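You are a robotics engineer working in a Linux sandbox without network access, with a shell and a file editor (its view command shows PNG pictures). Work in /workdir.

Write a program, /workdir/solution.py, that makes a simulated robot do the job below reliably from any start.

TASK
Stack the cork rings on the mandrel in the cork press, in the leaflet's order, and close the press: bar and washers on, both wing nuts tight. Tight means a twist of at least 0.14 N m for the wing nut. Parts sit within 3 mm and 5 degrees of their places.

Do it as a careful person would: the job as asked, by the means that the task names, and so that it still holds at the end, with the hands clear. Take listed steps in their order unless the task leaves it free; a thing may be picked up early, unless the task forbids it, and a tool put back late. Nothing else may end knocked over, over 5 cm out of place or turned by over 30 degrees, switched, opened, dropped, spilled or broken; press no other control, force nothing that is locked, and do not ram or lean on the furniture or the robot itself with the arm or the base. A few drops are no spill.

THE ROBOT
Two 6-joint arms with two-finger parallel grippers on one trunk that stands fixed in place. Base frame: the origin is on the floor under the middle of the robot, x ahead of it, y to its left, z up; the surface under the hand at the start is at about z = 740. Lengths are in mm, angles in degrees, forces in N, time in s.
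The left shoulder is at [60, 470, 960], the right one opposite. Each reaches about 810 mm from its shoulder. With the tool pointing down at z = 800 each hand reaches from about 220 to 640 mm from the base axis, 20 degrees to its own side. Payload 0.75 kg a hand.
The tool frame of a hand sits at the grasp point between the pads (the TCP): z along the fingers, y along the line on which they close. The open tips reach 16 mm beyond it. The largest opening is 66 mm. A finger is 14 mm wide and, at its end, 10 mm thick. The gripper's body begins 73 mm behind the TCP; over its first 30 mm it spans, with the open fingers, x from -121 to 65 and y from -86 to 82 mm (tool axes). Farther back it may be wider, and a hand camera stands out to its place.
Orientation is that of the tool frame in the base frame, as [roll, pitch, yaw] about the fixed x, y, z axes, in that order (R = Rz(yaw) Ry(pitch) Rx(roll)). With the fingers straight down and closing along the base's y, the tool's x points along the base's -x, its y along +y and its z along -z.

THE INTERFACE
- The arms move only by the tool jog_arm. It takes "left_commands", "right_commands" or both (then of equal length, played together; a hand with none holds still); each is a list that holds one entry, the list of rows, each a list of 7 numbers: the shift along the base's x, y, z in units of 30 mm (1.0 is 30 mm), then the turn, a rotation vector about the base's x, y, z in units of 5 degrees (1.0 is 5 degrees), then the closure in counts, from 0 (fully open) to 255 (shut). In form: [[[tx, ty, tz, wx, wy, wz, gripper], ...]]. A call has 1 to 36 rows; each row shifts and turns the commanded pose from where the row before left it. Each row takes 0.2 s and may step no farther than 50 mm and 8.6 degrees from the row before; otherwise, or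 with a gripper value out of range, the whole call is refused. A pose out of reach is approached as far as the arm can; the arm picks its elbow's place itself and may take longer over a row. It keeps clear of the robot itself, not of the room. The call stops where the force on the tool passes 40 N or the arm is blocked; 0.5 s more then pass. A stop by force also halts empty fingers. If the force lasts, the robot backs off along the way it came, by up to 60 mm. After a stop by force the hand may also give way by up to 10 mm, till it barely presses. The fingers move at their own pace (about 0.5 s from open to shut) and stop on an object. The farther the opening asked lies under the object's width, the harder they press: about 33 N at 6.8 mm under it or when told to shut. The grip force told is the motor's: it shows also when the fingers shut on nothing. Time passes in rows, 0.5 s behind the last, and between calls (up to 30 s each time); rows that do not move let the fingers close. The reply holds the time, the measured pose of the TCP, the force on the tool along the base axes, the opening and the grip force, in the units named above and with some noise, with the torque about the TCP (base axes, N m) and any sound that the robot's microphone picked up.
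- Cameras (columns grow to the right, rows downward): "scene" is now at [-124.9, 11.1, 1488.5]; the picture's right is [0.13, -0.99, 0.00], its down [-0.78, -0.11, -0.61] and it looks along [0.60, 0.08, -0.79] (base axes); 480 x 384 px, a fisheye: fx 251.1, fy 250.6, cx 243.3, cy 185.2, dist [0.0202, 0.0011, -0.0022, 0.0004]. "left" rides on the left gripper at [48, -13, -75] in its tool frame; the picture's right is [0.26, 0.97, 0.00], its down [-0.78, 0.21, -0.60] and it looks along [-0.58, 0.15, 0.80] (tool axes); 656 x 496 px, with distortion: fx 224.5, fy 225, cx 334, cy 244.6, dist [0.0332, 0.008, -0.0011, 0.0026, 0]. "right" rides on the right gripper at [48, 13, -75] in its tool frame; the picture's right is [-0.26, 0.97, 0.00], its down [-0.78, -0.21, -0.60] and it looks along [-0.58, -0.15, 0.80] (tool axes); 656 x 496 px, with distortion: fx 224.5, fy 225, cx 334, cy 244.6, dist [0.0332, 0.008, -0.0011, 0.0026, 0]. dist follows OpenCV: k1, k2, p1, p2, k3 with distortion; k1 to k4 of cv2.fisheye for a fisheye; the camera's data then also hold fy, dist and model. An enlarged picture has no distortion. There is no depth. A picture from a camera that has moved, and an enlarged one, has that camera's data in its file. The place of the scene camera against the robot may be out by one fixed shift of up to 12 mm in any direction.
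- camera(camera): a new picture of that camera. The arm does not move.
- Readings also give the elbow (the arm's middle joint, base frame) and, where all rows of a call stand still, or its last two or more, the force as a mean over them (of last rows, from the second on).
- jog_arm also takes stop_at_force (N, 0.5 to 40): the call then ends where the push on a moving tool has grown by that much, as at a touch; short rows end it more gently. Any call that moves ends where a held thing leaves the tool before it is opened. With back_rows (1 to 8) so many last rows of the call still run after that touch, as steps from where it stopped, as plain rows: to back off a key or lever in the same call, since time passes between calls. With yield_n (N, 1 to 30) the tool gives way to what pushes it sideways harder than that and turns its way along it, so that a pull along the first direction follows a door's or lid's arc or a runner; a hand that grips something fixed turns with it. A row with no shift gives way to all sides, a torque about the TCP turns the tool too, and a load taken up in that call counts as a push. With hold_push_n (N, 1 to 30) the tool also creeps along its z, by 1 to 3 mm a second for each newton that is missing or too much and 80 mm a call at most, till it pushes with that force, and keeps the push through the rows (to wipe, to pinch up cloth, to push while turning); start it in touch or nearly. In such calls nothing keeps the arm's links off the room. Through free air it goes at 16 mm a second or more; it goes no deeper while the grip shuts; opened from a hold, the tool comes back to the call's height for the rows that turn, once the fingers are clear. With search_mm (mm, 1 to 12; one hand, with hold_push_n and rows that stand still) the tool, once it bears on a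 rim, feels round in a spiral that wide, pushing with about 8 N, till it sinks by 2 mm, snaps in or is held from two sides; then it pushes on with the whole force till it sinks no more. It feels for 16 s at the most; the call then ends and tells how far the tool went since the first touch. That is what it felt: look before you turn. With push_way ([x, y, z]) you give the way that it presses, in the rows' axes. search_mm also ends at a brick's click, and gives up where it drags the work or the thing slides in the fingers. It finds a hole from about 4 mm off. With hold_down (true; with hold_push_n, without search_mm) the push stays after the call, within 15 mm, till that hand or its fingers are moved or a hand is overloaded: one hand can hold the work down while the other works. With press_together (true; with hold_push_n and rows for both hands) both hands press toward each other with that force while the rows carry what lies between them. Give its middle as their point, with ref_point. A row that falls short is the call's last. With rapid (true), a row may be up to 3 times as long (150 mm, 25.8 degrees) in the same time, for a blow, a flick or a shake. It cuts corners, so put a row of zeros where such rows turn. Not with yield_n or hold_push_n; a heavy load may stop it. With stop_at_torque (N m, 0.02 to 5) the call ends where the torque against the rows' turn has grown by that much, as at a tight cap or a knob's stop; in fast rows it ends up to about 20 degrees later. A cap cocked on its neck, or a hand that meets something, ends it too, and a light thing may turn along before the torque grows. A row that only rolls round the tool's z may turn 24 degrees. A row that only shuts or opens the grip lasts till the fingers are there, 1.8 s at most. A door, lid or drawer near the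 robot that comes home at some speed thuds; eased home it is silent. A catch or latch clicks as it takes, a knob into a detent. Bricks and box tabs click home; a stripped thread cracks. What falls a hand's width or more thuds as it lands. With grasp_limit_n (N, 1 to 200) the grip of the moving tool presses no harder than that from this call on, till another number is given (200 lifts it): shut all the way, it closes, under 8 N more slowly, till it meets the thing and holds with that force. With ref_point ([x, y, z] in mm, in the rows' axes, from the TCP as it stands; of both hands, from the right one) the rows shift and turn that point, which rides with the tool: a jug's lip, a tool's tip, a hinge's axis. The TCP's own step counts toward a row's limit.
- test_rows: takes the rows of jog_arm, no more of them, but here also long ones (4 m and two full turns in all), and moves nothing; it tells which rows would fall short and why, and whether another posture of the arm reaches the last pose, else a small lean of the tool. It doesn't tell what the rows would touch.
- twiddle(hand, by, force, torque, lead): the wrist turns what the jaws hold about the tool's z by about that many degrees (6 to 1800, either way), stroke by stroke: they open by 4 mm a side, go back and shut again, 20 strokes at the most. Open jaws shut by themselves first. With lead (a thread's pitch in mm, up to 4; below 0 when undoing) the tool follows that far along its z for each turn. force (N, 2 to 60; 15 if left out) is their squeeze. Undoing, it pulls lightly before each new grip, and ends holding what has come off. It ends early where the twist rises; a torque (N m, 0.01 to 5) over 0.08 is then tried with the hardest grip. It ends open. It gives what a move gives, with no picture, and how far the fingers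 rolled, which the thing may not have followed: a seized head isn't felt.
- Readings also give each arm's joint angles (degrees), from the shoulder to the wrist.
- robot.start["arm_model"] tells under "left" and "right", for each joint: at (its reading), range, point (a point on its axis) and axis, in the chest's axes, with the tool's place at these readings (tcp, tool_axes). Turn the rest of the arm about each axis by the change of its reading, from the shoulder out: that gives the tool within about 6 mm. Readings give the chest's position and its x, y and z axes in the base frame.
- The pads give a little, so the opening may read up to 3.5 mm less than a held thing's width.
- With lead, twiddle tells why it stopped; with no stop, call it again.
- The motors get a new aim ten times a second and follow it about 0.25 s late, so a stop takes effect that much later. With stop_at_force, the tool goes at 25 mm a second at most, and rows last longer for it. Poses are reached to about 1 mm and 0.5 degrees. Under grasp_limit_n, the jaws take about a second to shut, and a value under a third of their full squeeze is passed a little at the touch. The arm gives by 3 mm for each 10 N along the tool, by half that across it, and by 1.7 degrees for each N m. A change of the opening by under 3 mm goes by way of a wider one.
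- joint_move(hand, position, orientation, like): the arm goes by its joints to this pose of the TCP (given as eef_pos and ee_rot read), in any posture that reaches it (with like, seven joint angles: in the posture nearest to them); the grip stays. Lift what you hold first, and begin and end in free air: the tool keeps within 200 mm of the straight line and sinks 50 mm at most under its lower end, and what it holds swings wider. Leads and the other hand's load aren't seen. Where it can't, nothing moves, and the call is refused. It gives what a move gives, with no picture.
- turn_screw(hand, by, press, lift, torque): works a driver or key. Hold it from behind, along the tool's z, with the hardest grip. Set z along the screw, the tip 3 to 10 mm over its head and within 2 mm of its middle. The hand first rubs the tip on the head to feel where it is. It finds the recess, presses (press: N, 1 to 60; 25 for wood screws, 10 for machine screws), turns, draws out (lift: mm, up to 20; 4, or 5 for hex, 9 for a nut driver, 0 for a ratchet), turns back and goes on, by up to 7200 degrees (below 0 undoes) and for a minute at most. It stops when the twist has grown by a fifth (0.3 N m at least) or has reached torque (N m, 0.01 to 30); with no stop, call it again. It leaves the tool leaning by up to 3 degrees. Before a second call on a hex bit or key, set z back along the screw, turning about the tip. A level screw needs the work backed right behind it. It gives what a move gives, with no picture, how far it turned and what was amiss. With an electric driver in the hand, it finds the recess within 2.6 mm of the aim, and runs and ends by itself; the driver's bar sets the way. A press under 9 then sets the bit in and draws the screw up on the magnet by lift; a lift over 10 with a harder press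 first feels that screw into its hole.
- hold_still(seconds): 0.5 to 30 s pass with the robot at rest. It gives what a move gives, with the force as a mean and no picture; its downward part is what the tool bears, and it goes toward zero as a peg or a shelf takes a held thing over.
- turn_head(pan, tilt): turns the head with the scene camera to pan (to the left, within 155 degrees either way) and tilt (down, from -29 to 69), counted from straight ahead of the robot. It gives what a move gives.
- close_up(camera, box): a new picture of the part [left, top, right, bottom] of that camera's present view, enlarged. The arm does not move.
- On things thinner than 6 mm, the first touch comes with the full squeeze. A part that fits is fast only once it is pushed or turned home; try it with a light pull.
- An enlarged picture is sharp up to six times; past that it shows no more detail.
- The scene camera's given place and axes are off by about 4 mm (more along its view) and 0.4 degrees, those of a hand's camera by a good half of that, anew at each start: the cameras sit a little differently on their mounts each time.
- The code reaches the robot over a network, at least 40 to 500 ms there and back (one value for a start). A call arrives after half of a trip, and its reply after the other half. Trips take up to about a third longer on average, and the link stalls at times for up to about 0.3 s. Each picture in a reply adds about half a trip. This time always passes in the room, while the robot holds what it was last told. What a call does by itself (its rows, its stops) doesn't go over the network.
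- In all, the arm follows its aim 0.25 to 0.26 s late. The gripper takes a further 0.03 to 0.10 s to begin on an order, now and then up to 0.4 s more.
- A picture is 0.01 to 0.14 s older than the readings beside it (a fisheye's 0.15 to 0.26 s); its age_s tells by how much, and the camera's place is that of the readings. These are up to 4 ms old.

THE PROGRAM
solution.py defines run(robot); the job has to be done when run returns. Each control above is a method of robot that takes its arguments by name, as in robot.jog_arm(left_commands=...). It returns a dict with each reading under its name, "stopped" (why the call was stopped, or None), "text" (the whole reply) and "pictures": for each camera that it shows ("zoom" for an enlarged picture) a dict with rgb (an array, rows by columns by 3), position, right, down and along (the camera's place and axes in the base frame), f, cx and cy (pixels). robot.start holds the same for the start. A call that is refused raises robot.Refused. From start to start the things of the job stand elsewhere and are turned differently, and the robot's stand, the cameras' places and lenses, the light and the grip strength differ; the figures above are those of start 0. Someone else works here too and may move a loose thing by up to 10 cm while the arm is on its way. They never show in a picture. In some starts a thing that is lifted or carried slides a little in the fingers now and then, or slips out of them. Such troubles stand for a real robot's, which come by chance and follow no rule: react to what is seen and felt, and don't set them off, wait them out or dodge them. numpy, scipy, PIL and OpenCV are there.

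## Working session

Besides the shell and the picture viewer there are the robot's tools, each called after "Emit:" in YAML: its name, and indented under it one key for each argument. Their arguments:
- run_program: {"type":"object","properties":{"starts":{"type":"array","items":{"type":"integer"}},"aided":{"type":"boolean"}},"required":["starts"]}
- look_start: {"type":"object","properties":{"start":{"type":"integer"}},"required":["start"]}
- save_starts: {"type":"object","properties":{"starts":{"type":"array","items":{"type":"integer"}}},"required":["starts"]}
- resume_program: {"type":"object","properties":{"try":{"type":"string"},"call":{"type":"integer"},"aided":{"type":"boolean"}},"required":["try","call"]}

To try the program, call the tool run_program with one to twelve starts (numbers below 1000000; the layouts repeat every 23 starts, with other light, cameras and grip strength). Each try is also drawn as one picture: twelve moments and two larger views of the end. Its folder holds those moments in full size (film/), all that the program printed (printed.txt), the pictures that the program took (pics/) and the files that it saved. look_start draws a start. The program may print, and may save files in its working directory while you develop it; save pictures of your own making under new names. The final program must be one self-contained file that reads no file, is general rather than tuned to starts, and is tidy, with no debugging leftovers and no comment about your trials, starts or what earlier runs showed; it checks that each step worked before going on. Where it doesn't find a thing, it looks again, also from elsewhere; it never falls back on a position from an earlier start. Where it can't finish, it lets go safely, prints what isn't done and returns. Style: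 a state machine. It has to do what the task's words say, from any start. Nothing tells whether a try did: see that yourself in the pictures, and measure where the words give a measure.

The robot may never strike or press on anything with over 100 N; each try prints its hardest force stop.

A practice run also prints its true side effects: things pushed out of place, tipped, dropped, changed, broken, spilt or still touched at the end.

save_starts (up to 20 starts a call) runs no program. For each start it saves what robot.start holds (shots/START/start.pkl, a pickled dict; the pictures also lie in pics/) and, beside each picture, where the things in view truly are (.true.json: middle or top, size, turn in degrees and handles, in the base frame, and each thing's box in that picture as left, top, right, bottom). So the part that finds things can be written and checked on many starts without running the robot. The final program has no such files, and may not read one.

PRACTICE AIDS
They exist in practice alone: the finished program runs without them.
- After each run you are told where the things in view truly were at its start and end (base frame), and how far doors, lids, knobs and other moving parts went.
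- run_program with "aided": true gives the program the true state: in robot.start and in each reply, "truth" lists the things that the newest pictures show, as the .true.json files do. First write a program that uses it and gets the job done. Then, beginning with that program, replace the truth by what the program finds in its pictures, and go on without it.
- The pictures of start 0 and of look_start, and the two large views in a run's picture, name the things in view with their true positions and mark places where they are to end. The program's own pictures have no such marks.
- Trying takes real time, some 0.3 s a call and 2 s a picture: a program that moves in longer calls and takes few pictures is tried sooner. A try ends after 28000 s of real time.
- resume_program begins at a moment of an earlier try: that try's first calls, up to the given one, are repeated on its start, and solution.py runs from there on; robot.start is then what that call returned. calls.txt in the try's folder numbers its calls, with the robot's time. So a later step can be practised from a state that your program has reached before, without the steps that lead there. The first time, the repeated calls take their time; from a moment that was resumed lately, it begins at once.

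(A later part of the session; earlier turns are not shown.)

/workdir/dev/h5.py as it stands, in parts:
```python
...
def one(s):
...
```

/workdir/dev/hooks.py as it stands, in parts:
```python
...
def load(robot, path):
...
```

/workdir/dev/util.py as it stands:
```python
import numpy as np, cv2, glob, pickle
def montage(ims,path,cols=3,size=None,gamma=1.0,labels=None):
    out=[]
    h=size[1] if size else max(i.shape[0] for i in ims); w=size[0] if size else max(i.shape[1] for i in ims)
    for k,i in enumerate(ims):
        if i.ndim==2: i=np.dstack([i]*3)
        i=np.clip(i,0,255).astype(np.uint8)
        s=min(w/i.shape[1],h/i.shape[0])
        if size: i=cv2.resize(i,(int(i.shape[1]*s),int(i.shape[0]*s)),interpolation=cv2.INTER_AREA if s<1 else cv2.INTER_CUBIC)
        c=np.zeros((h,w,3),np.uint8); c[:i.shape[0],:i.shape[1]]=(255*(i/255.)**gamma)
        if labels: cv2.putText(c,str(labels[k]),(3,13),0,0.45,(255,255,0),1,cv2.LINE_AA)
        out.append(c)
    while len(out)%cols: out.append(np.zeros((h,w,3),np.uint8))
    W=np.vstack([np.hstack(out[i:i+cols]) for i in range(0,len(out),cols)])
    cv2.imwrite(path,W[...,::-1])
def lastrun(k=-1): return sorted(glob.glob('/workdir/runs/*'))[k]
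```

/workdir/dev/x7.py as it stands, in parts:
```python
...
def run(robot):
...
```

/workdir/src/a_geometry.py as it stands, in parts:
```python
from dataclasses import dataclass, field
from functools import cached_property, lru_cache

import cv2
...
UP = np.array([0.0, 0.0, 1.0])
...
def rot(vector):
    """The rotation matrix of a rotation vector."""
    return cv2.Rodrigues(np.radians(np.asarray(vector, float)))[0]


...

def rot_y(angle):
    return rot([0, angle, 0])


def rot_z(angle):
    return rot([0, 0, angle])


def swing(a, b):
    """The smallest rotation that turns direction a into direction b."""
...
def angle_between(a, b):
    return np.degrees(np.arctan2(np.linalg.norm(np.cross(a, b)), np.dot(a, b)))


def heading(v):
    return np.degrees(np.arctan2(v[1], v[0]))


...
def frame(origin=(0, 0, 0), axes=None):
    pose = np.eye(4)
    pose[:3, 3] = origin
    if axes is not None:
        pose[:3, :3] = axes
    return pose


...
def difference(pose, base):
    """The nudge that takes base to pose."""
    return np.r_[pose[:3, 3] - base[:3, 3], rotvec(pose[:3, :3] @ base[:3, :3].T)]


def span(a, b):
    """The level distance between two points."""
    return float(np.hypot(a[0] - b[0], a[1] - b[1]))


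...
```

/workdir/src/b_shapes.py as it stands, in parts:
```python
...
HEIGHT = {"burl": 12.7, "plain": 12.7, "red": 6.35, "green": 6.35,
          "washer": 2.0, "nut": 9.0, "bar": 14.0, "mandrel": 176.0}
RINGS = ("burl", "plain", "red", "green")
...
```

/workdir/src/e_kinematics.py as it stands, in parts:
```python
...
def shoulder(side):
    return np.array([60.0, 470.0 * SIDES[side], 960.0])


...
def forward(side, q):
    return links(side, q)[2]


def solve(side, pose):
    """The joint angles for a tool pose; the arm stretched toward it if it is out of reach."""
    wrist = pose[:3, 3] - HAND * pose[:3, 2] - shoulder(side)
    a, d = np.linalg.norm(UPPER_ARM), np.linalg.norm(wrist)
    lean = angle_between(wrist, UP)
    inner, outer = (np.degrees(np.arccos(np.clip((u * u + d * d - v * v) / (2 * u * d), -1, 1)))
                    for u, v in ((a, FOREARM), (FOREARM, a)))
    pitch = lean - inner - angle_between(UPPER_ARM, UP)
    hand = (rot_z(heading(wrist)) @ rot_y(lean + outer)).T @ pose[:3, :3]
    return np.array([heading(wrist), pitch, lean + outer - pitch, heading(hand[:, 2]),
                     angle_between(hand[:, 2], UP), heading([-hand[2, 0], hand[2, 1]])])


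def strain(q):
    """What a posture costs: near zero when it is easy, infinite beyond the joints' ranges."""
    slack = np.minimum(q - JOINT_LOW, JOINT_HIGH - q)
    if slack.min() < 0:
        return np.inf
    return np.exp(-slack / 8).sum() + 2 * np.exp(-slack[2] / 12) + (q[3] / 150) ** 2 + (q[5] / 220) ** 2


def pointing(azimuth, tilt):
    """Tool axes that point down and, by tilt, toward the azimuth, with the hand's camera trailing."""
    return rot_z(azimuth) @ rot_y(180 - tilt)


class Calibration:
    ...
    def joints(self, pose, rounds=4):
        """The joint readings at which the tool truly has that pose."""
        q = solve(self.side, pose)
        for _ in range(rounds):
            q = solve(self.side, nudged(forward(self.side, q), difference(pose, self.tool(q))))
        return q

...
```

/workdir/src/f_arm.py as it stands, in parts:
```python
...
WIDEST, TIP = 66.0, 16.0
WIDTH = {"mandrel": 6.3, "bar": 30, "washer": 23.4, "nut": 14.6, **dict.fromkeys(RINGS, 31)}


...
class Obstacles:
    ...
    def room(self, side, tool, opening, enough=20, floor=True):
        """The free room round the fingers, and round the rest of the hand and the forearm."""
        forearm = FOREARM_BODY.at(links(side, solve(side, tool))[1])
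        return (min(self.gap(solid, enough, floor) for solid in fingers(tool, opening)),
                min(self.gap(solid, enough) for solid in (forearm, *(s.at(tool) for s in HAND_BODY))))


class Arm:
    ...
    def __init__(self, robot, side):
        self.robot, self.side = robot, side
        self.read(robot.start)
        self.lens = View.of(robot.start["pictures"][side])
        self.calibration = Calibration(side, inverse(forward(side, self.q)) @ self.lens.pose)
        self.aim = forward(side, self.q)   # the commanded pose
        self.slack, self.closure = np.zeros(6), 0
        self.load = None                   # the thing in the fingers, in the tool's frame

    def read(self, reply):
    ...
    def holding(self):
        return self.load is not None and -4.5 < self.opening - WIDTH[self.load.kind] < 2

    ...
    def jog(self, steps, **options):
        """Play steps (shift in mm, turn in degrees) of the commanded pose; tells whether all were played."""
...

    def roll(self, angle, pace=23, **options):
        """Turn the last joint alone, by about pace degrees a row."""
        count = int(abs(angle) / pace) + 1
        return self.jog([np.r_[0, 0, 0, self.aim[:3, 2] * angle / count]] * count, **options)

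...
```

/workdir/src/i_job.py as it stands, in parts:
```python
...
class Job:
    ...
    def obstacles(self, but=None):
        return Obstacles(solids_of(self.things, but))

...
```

View /workdir/pics/a.jpg

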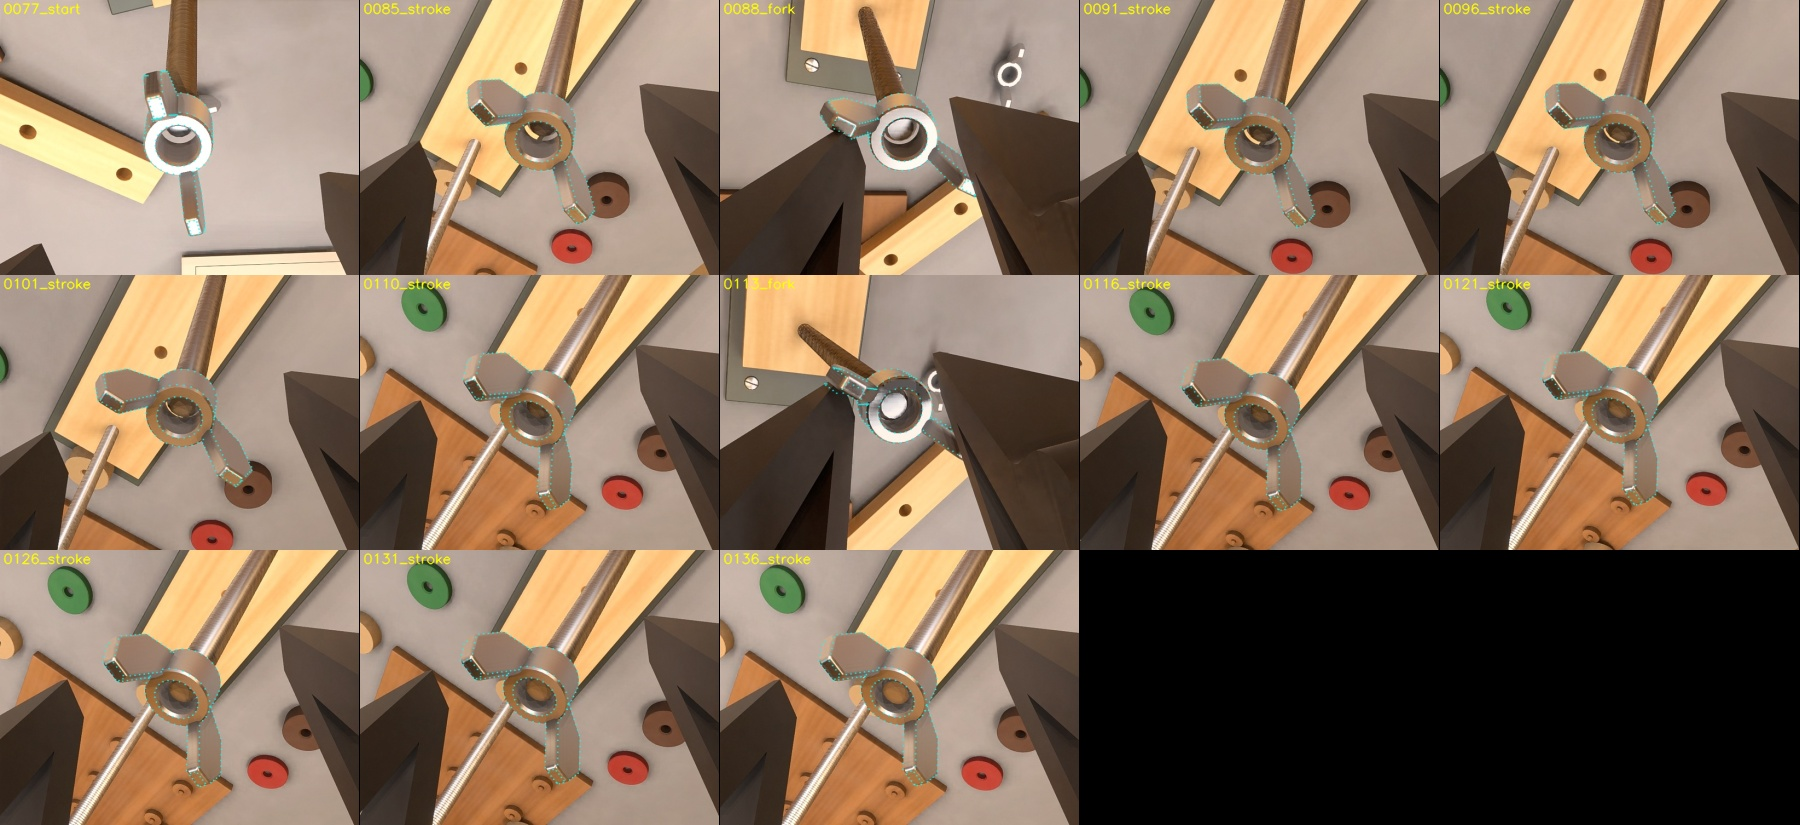

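```bash
cd /workdir/dev; export OMP_NUM_THREADS=1 OPENBLAS_NUM_THREADS=1; time python3 c1.py $(seq 0 22) 2>&1 | cut -c1-330
```

```text
0: 6/38s dz-10.7 fix [0.8  0.72 0.69 1.  ] off [-1.9  1.   0.2] n=18 b0.69 p0.47 r0.61 g0.75 w0.39 n0.63 b0.87 m0.73 | ?washer [523. 260. 761.] 0.39
1: 8/23s dz0.1 fix [0.77 0.68 0.82 1.  ] off [ 2.8 -4.6  0.2] n=18 b0.67 p0.66 r0.71 g0.68 w0.52 n0.71 b0.81 m0.79
2: 7/32s dz-10.3 fix [0.76 0.59 0.77 1.  ] off [1.3 4.3 0.4] n=18 b0.60 p0.63 r0.61 g0.61 w0.63 n0.68 b0.85 m0.78
3: 7/17s dz-4.2 fix [0.78 0.73 0.81 1.  ] off [-6.3  0.2  0.2] n=18 b0.78 p0.63 r0.62 g0.72 w0.78 n0.72 b0.77 m0.79 | bar [-3. -0.  2.  6.] 0.77
4: 7/25s dz-6.9 fix [0.72 0.69 0.77 1.  ] off [ 2.5 -4.4  0.3] n=18 b0.70 p0.63 r0.73 g0.71 w0.72 n0.66 b0.82 m0.77
5: 7/33s dz1.6 fix [0.74 0.72 0.73 1.  ] off [2.  1.2 0.4] n=18 b0.72 p0.68 r0.68 g0.73 w0.41 n0.58 b0.87 m0.77 | ?washer [469. 302. 758.] 0.41
6: 7/26s dz-2.2 fix [0.8  0.73 0.72 1.  ] off [9.8 1.  0. ] n=18 b0.72 p0.60 r0.62 g0.73 w0.44 n0.75 b0.81 m0.78 | ?washer [ 529. -532.  741.] 0.67 | ?washer [ 291. -412.  741.] 0.44
7: 8/27s dz2.2 fix [0.81 0.73 0.84 1.  ] off [ 5.  -5.2 -0. ] n=18 b0.67 p0.71 r0.60 g0.69 w0.76 n0.46 b0.83 m0.68 | ?nut [292. 151. 761.] 0.46
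8: 7/34s dz-5.3 fix [0.81 0.63 0.71 1.  ] off [-1.8  1.   0.3] n=18 b0.64 p0.56 r0.69 g0.72 w0.44 n0.60 b0.63 m0.72 | ?washer [496. 287. 764.] 0.44
9: 6/28s dz0.2 fix [0.76 0.71 0.76 1.  ] off [6.9 5.9 0.3] n=18 b0.76 p0.66 r0.73 g0.73 w0.41 n0.67 b0.90 m0.80 | ?burl [648. 450. 746.] 0.76 | plain [-4. -1.  4. -0.] 0.66 | ?washer [489. 390. 757.] 0.41
10: 7/26s dz-3.5 fix [0.77 0.73 0.75 1.  ] off [-1.8  0.   0.2] n=18 b0.75 p0.65 r0.76 g0.69 w0.67 n0.66 b0.86 m0.84 | ?washer [ 519. -434.  741.] 0.67
11: 7/35s dz-4.7 fix [0.76 0.56 0.68 1.  ] off [-2.3 -0.5  0.4] n=18 b0.65 p0.66 r0.61 g0.67 w0.59 n0.60 b0.80 m0.66 | ?washer [602. 182. 741.] 0.59
12: 8/19s dz-2.4 fix [0.85 0.72 0.62 1.  ] off [2.3 5.  0. ] n=18 b0.77 p0.58 r0.76 g0.77 w0.75 n0.82 b0.85 m0.84
13: 8/31s dz-1.4 fix [0.8  0.77 0.72 1.  ] off [5.  0.2 0.1] n=18 b0.75 p0.66 r0.70 g0.72 w0.60 n0.63 b0.83 m0.84 | ?green [ 572. -186.  743.] 0.72
14: 7/30s dz0.3 fix [0.76 0.7  0.69 1.  ] off [-1.2 -1.5  0.2] n=18 b0.70 p0.64 r0.60 g0.65 w0.56 n0.64 b0.75 m0.68
15: 7/22s dz-1.6 fix [0.8  0.76 0.74 1.  ] off [-2.7  0.6  0.2] n=18 b0.76 p0.74 r0.76 g0.76 w0.41 n0.78 b0.89 m0.82 | ?washer [607. 102. 745.] 0.41
16: 8/35s dz0.9 fix [0.79 0.69 0.7  1.  ] off [ 5.2 -4.3  0.3] n=18 b0.58 p0.60 r0.62 g0.70 w0.51 n0.66 b0.72 m0.74 | bar [ 13.  -3. -17.  -2.] 0.72 | ?plain [ 586. -112.  747.] 0.71 | ?red [583. 293. 743.] 0.62
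17: 7/17s dz-2.3 fix [0.75 0.69 0.73 1.  ] off [3.3 7.1 0.2] n=18 b0.65 p0.62 r0.66 g0.70 w0.75 n0.79 b0.94 m0.80
18: 8/29s dz-0.9 fix [0.75 0.73 0.79 1.  ] off [-0.1  3.8  0.3] n=18 b0.68 p0.68 r0.70 g0.75 w0.64 n0.61 b0.91 m0.76 | ?washer [ 615. -352.  741.] 0.68
19: 7/28s dz3.4 fix [0.74 0.64 0.71 1.  ] off [ 4.9 -0.   0.3] n=18 b0.67 p0.48 r0.70 g0.64 w0.70 n0.59 b0.76 m0.64
20: 8/34s dz-11.2 fix [0.76 0.65 0.69 1.  ] off [-4.  -1.2  0.4] n=18 b0.64 p0.65 r0.70 g0.69 w0.70 n0.59 b0.88 m0.77 | bar [-3.  1.  5. -0.] 0.88
21: 8/34s dz-4.5 fix [0.75 0.66 0.71 1.  ] off [0.7 0.9 0.3] n=18 b0.68 p0.61 r0.73 g0.67 w0.42 n0.66 b0.84 m0.75 | ?green [574. 397. 743.] 0.67
22: 6/19s dz-7.9 fix [0.73 0.68 0.8  1.  ] off [ 4.7 -1.1  0.3] n=18 b0.69 p0.60 r0.67 g0.73 w0.70 n0.69 b0.74 m0.78 | ?red [638. 408. 743.] 0.67
real	5m40.581s
user	10m47.691s
sys	0m3.482s
```

```bash
cd /workdir/dev; export OMP_NUM_THREADS=1 OPENBLAS_NUM_THREADS=1; python3 - <<'EOF' 2>&1 | head -40 | cut -c1-150
from h5 import *
import cProfile,pstats
cProfile.run('print(one(4))','/tmp/p')
pstats.Stats('/tmp/p').sort_stats('cumtime').print_stats(24)
EOF
python3 - <<'EOF'
from util import *
import cv2
montage([cv2.imread(f'/workdir/pics/plan{s}.jpg')[...,::-1] for s in (0,5,7,8,9,16)],'/workdir/pics/a.jpg',2,(960,413),labels=['0','5','7','8','9','16'])
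EOF
```

```text
4 [527. -35.]  ma:r43 bu:l43(3.7) bu:l43(3.2) re:r34 pl:r34 pl:l43(3.0) pl:l43(2.6) gr:l43(3.1) pl:l43(3.1) pl:l43(3.2) pl:RELAY re:l43 bu:l43 ba:RELA
Mon Dec 21 10:06:51 2026    /tmp/p

         17457489 function calls (17433725 primitive calls) in 56.377 seconds

   Ordered by: cumulative time
   List reduced from 220 to 24 due to restriction <24>

   ncalls  tottime  percall  cumtime  percall filename:lineno(function)
        1    0.000    0.000   56.445   56.445 {built-in method builtins.exec}
        1    0.000    0.000   56.445   56.445 <string>:1(<module>)
        1    0.002    0.002   56.445   56.445 /workdir/dev/h5.py:11(one)
    13312    0.224    0.000   40.711    0.003 /workdir/src/e_kinematics.py:87(joints)
  317/180    0.010    0.000   37.942    0.211 /workdir/src/g_plan.py:28(cheapest)
       18    0.004    0.000   29.767    1.654 /workdir/src/i_job.py:91(servings)
      162    0.086    0.001   29.714    0.183 /workdir/src/g_plan.py:92(plan_place)
       18    0.000    0.000   26.667    1.481 /workdir/src/i_job.py:101(best_grasp)
      137    0.007    0.000   26.662    0.195 /workdir/src/i_job.py:105(extra)
      137    0.200    0.001   26.624    0.194 /workdir/src/g_plan.py:59(plan_pick)
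    32748    1.876    0.000   24.464    0.001 /workdir/src/e_kinematics.py:25(solve)
   101428    1.781    0.000   16.708    0.000 /workdir/src/a_geometry.py:42(angle_between)
      544    0.004    0.000   11.265    0.021 /workdir/src/g_plan.py:95(<lambda>)
      544    0.097    0.000   11.261    0.021 /workdir/src/g_plan.py:77(descent)
    13312    0.464    0.000   10.013    0.001 /workdir/src/e_kinematics.py:76(tool)
     3375    0.093    0.000    9.865    0.003 /workdir/src/f_arm.py:53(room)
    43311    1.814    0.000    8.537    0.000 /workdir/src/e_kinematics.py:14(links)
   399035    1.389    0.000    7.676    0.000 /workdir/src/a_geometry.py:20(rot)
    13312    0.319    0.000    7.115    0.001 /workdir/src/a_geometry.py:79(difference)
    13312    2.231    0.000    5.967    0.000 /workdir/src/a_geometry.py:25(rotvec)
   399035    5.583    0.000    5.583    0.000 {Rodrigues}
    26624    0.059    0.000    5.435    0.000 /workdir/src/e_kinematics.py:21(forward)
```

View /workdir/pics/a.jpg

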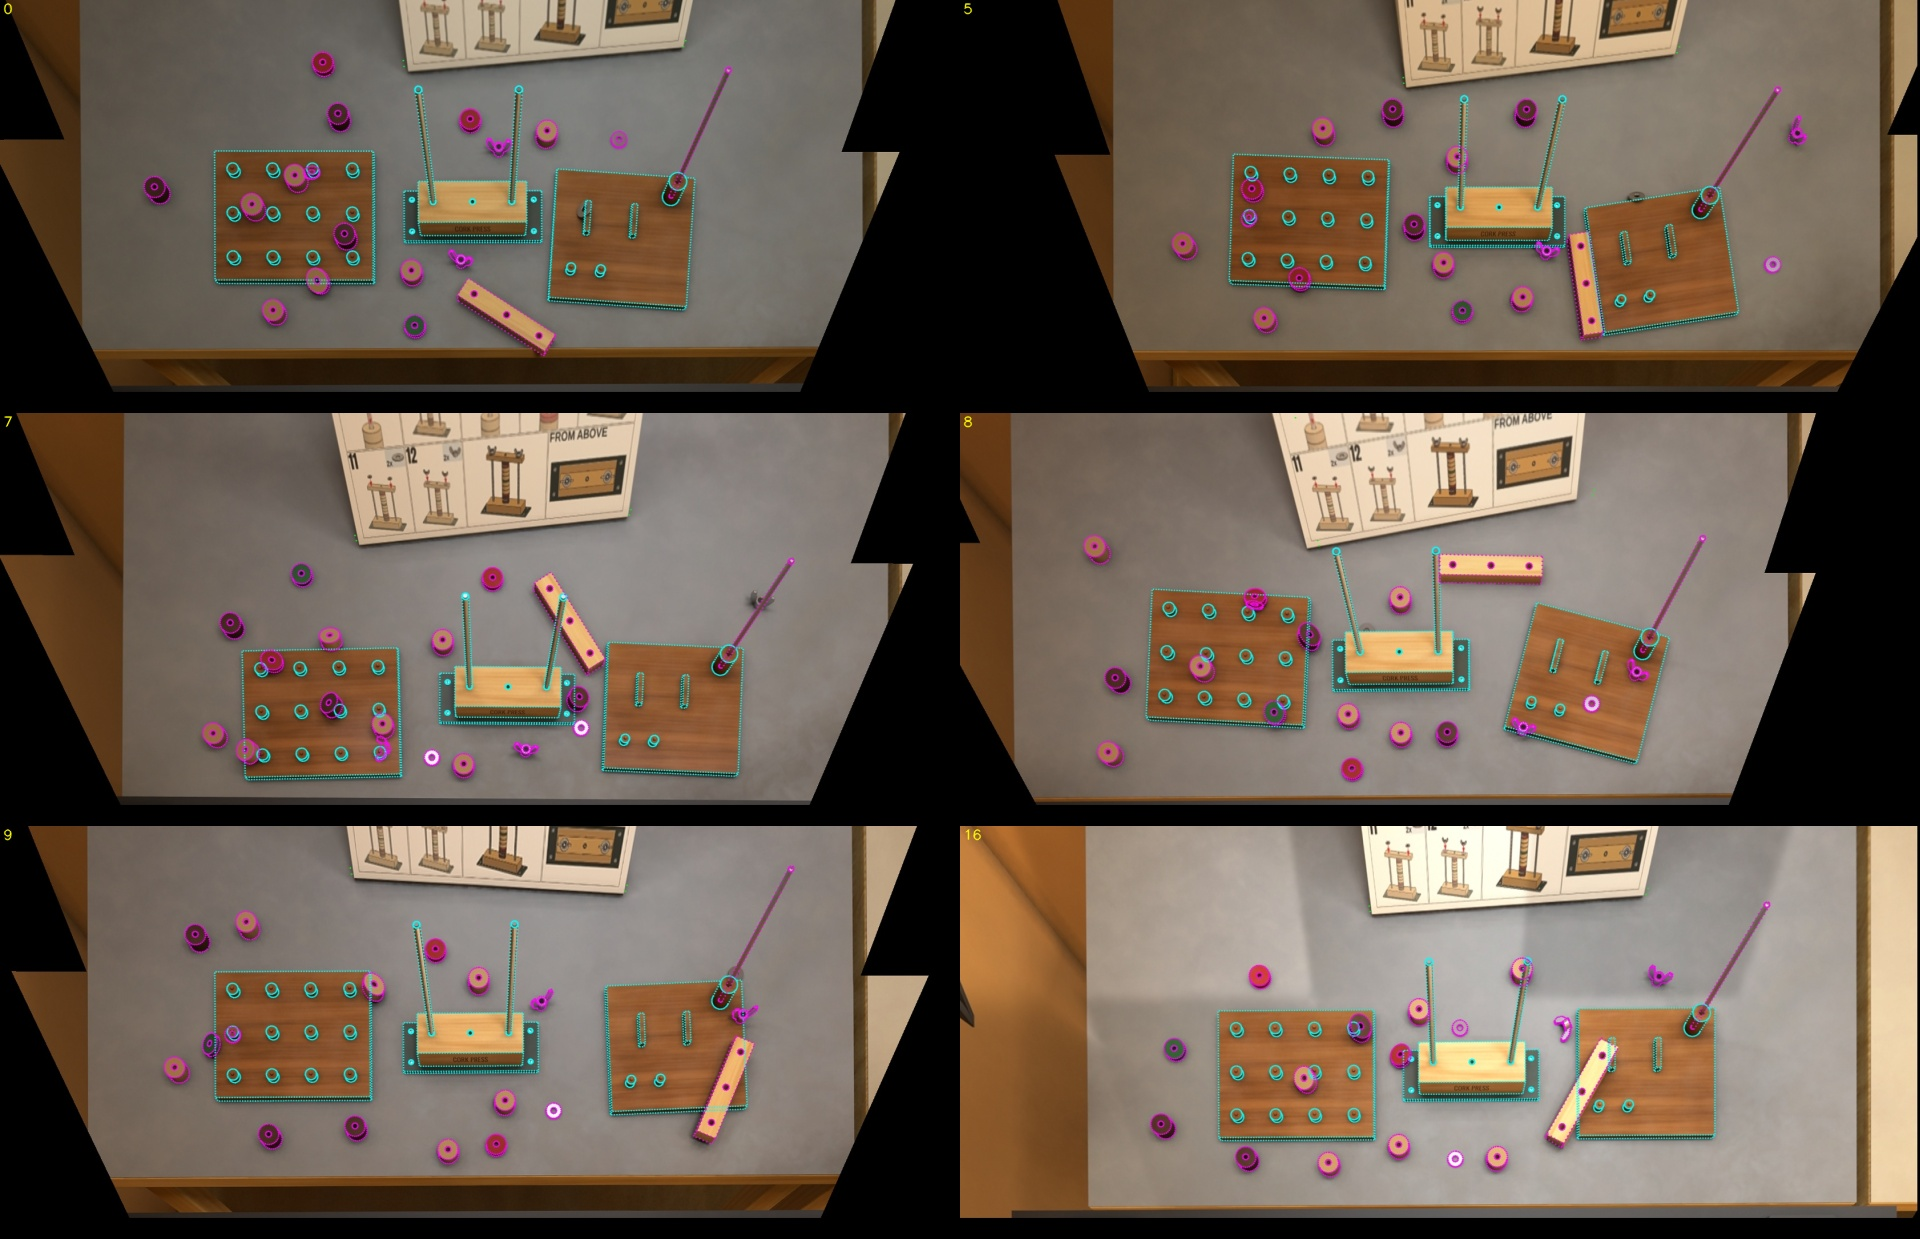

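```bash
cd /workdir; cp -r src /tmp/src_ctx5a; python3 - <<'EOF'
p='src/a_geometry.py'; s=open(p).read()
s=s.replace('''from dataclasses import dataclass, field
from functools import cached_property, lru_cache
''','''import math
from dataclasses import dataclass
from enum import Enum, auto
from functools import cache, cached_property
''')
s=s.replace('''def rot_y(angle):
    return rot([0, angle, 0])


def rot_z(angle):
    return rot([0, 0, angle])
''','''def rot_y(angle):
    c, s = math.cos(math.radians(angle)), math.sin(math.radians(angle))
    return np.array([[c, 0, s], [0, 1, 0], [-s, 0, c]])


def rot_z(angle):
    c, s = math.cos(math.radians(angle)), math.sin(math.radians(angle))
    return np.array([[c, -s, 0], [s, c, 0], [0, 0, 1]])
''')
s=s.replace('''    return np.degrees(np.arctan2(np.linalg.norm(np.cross(a, b)), np.dot(a, b)))
''','''    return math.degrees(math.acos(max(-1, min(1, np.dot(a, b) / math.sqrt(np.dot(a, a) * np.dot(b, b))))))
''')
s=s.replace("return np.degrees(np.arctan2(v[1], v[0]))","return math.degrees(math.atan2(v[1], v[0]))")
open(p,'w').write(s)

p='src/e_kinematics.py'; s=open(p).read()
s=s.replace('''    inner, outer = (np.degrees(np.arccos(np.clip((u * u + d * d - v * v) / (2 * u * d), -1, 1)))
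''','''    inner, outer = (math.degrees(math.acos(max(-1, min(1, (u * u + d * d - v * v) / (2 * u * d)))))
''')
open(p,'w').write(s)

p='src/f_arm.py'; s=open(p).read()
s=s.replace('''WIDTH = {"mandrel": 6.3, "bar": 30, "washer": 23.4, "nut": 14.6, **dict.fromkeys(RINGS, 31)}
''','')
s=s.replace('''        self.load = None                   # the thing in the fingers, in the tool's frame
''','''        self.load, self.width = None, 0    # the thing in the fingers, in the tool's frame, and its width there
''')
s=s.replace("-4.5 < self.opening - WIDTH[self.load.kind] < 2","-4 < self.opening - self.width < 1.5")
s=s.replace('''    def roll(self, angle''','''    def relax(self):
        """Bring the commands to the middle of the joints' slack, where the arm doesn't creep."""
        middle = forward(self.side, solve(self.side, self.aim) - self.slack)
        self.jog([difference(middle, self.aim)])
        self.slack = np.zeros(6)

    def roll(self, angle''')
open(p,'w').write(s)
EOF
cat > src/g_plan.py <<'EOF'


# ---------------------------------------------------------------------------------------------
# Choosing how to take a part and how to set it down.
# ---------------------------------------------------------------------------------------------

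CORNER = np.array([8.5, 0, TIP])   # the fingertips' corner on the camera's side
ALL_ROUND = tuple(range(0, 360, 15))
BACK_OFF = 45


@dataclass(frozen=True)
class Hold:
    """A way to hold a part."""
    kind: str
    tilt: float               # of the fingers from the part's axis
    price: float              # what speaks against it
    width: float
    height: float             # of the fingertips' corner over the part's underside
    turns: tuple = ALL_ROUND  # about the part's axis
    aside: float = 0          # how far from the axis, toward the wrist

    def grip(self, turn=None, higher=0):
        """The tool's pose in the part's frame."""
        lift, axes, size = self.height + higher, pointing(0, self.tilt), HEIGHT[self.kind]
        behind = min(-5 * axes[0, 0], 0.35 * abs(size - lift) / math.tan(math.radians(max(self.tilt, 1))))
        return (frame(axes=rot_z(self.turns[0] if turn is None else turn))
                @ frame([-behind - self.aside, 0, lift - size / 2] - axes @ CORNER, axes))


def holds(kind, prices, *more):
    return [Hold(kind, tilt, price, *more) for tilt, price in prices.items()]


RING_TILTS = {0: 0.2, 15: 0, 25: 0, 34: 0.1, 43: 0.4, 58: 1.5}
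HOLDS = {
    "mandrel": holds("mandrel", {25: 0.2, 35: 0, 43: 0, 55: 0.2, 70: 0.6}, 6.3, 50),
    "bar": (holds("bar", {0: 0, 12: 0, 24: 0.1, 34: 0.3, 43: 0.7}, 30, 3, (-90, 90))
            + holds("bar", {12: 0.9, 24: 0.9, 34: 1.0, 43: 1.4}, 30, 3, (-90, 90), 25)),
    "washer": holds("washer", {0: 0, 10: 0.1, 20: 0.4, 30: 1.0}, 23.4, 0),
    "nut": (holds("nut", {0: 0, 10: 0.1, 20: 0.3, 30: 0.8, 40: 1.5}, 14.6, 1.2, (0, 180, -18, 18, 162, 198))
            + holds("nut", {78: 3}, 37, 9, (-90, 90))),
    **{kind: holds(kind, RING_TILTS, 31, 2 if HEIGHT[kind] > 10 else 0.7) for kind in RINGS}}


@dataclass(frozen=True, eq=False)
class Grasp:
    arm: Arm
    part: Thing
    hold: Hold
    grip: np.ndarray
    opening: float
    grounded: bool   # whether the fingertips have to touch what the part lies on


@dataclass(frozen=True, eq=False)
class Seat:
    """Where a part is to be put, and how far above that it meets its rod or hole, if any."""
    pose: np.ndarray
    depth: float = 0
    turns: tuple = tuple(range(0, 360, 10))

    def at(self, height, turn=0):
        return self.pose @ frame(height * UP, rot_z(turn))

    def moved(self, motion):
        return Seat(motion @ self.pose, self.depth, self.turns)


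def backed(tool, distance):
    return tool @ frame(-distance * UP)


def crowding(rooms):
    """What it costs to have so little room round the fingers and the hand."""
    finger, body = np.min(rooms, 0)
    return np.inf if finger < 0.5 or body < 4 else 2 * np.exp(-finger / 2.5) + 3 * np.exp(-body / 7)


def cheapest(options, extra):
    """The best of (cost, option) pairs, once the dear extra cost is added: (cost, option)."""
    best = (np.inf, None)
    for cost, option in sorted(options, key=lambda pair: pair[0]):
        if cost >= best[0]:
            break
        best = min(best, (cost + extra(option), option), key=lambda pair: pair[0])
    return best


def plan_pick(arm, part, hold, obstacles):
    """The best way for this arm to take the part in that hold: (cost, grasp)."""
    if span(part.place, shoulder(arm.side)) > 830:
        return np.inf, None
    levels = {0: 0} if part.tilt < 4 else {-2.5: 0, 0: 0.5} if part.kind == "washer" else {0: 0, 1.5: 0.3, 3: 0.6}
    options = []
    for turn in hold.turns:
        tool = part.pose @ hold.grip(turn)
        if tool[2, 2] < -0.5:
            cost = max(strain(arm.calibration.joints(backed(tool, back), 1)) for back in (0, BACK_OFF))
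            cost += 0.3 * (part.kind == "nut" and turn % 90 > 0)
            options += [(cost + price + 0.15 * (7 - play),
                         Grasp(arm, part, hold, hold.grip(turn, higher), hold.width + 2 * play, hold.height + higher == 0))
                        for higher, price in levels.items() for play in (7, 4) if cost < np.inf]

    def extra(grasp):
        return crowding([obstacles.room(arm.side, backed(part.pose @ grasp.grip, back), grasp.opening, floor=False)
                         for back in (0, 20)])

    return cheapest(options, extra)


def descent(side, hold, grip, seat, turn, obstacles):
    """How near to its seat the hand can bring the part, and what that costs: (cost, height)."""
    best, rooms = (np.inf, None), []
    for height in np.linspace(seat.depth, 0, math.ceil(seat.depth / 12) + 1):
        tool = seat.at(height, turn) @ grip
        rooms.append(obstacles.room(side, tool, hold.width + 8, floor=False))
        cost = crowding(rooms) + strain(solve(side, tool)) / 4
        if cost == np.inf:
            break
        if height == 0 or hold.kind in RINGS and height < seat.depth:
            best = min(best, (cost + (height / 80) ** 2, height))
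    return best


def plan_place(arm, hold, grip, seat, obstacles):
    """The best turn about its axis with which to bring the part to its seat: (cost, turn)."""
    options = [(strain(arm.calibration.joints(seat.at(seat.depth + 20, turn) @ grip, 1)), turn) for turn in seat.turns]
    return cheapest(options, lambda turn: descent(arm.side, hold, grip, seat, turn, obstacles)[0])
EOF
grep -n "WIDTH\|TURNS\|pinch" src/*.py | cut -c1-120
```

```text
src/i_job.py:97:                    grip = pinch(kind, TURNS.get(kind, (0,))[0], tilt)
src/i_job.py:140:            if part.kind not in TURNS:
src/i_job.py:203:        arm.grip(WIDTH[kind] + 10)
```

```bash
cd /workdir; wc -l src/*.py dev/*.py
```

```text
   129 src/a_geometry.py
   180 src/b_shapes.py
   198 src/c_view.py
   328 src/d_survey.py
   185 src/e_kinematics.py
   296 src/f_arm.py
   129 src/g_plan.py
   112 src/h_hand.py
   215 src/i_job.py
     7 dev/a1.py
    35 dev/a2.py
    13 dev/a3.py
    22 dev/a4.py
    33 dev/a5.py
    22 dev/a6.py
    13 dev/a7.py
    48 dev/a8.py
    20 dev/a9.py
    26 dev/b1.py
    48 dev/b2.py
     6 dev/b3.py
    51 dev/b4.py
    43 dev/b5.py
    40 dev/base0.py
    35 dev/c1.py
     6 dev/c2.py
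     8 dev/c3.py
    16 dev/d1.py
    21 dev/d2.py
    20 dev/d3.py
    30 dev/e1.py
    19 dev/e2.py
    23 dev/e3.py
     5 dev/g1.py
     9 dev/g2.py
    15 dev/g3.py
    48 dev/g4.py
    19 dev/g5.py
    18 dev/g6.py
    13 dev/g7.py
     5 dev/g8.py
    16 dev/g9.py
    32 dev/h1.py
    43 dev/h2.py
    11 dev/h3.py
    13 dev/h4.py
    22 dev/h5.py
    52 dev/hooks.py
     5 dev/i1.py
    31 dev/i2.py
    22 dev/lib.py
    21 dev/pnp0.py
    20 dev/pnp1.py
     7 dev/show.py
    16 dev/util.py
    81 dev/view0.py
    40 dev/x1.py
    34 dev/x2.py
    68 dev/x3.py
    26 dev/x4.py
     8 dev/x5.py
    49 dev/x6.py
    31 dev/x7.py
    31 dev/x8.py
  3188 total
```

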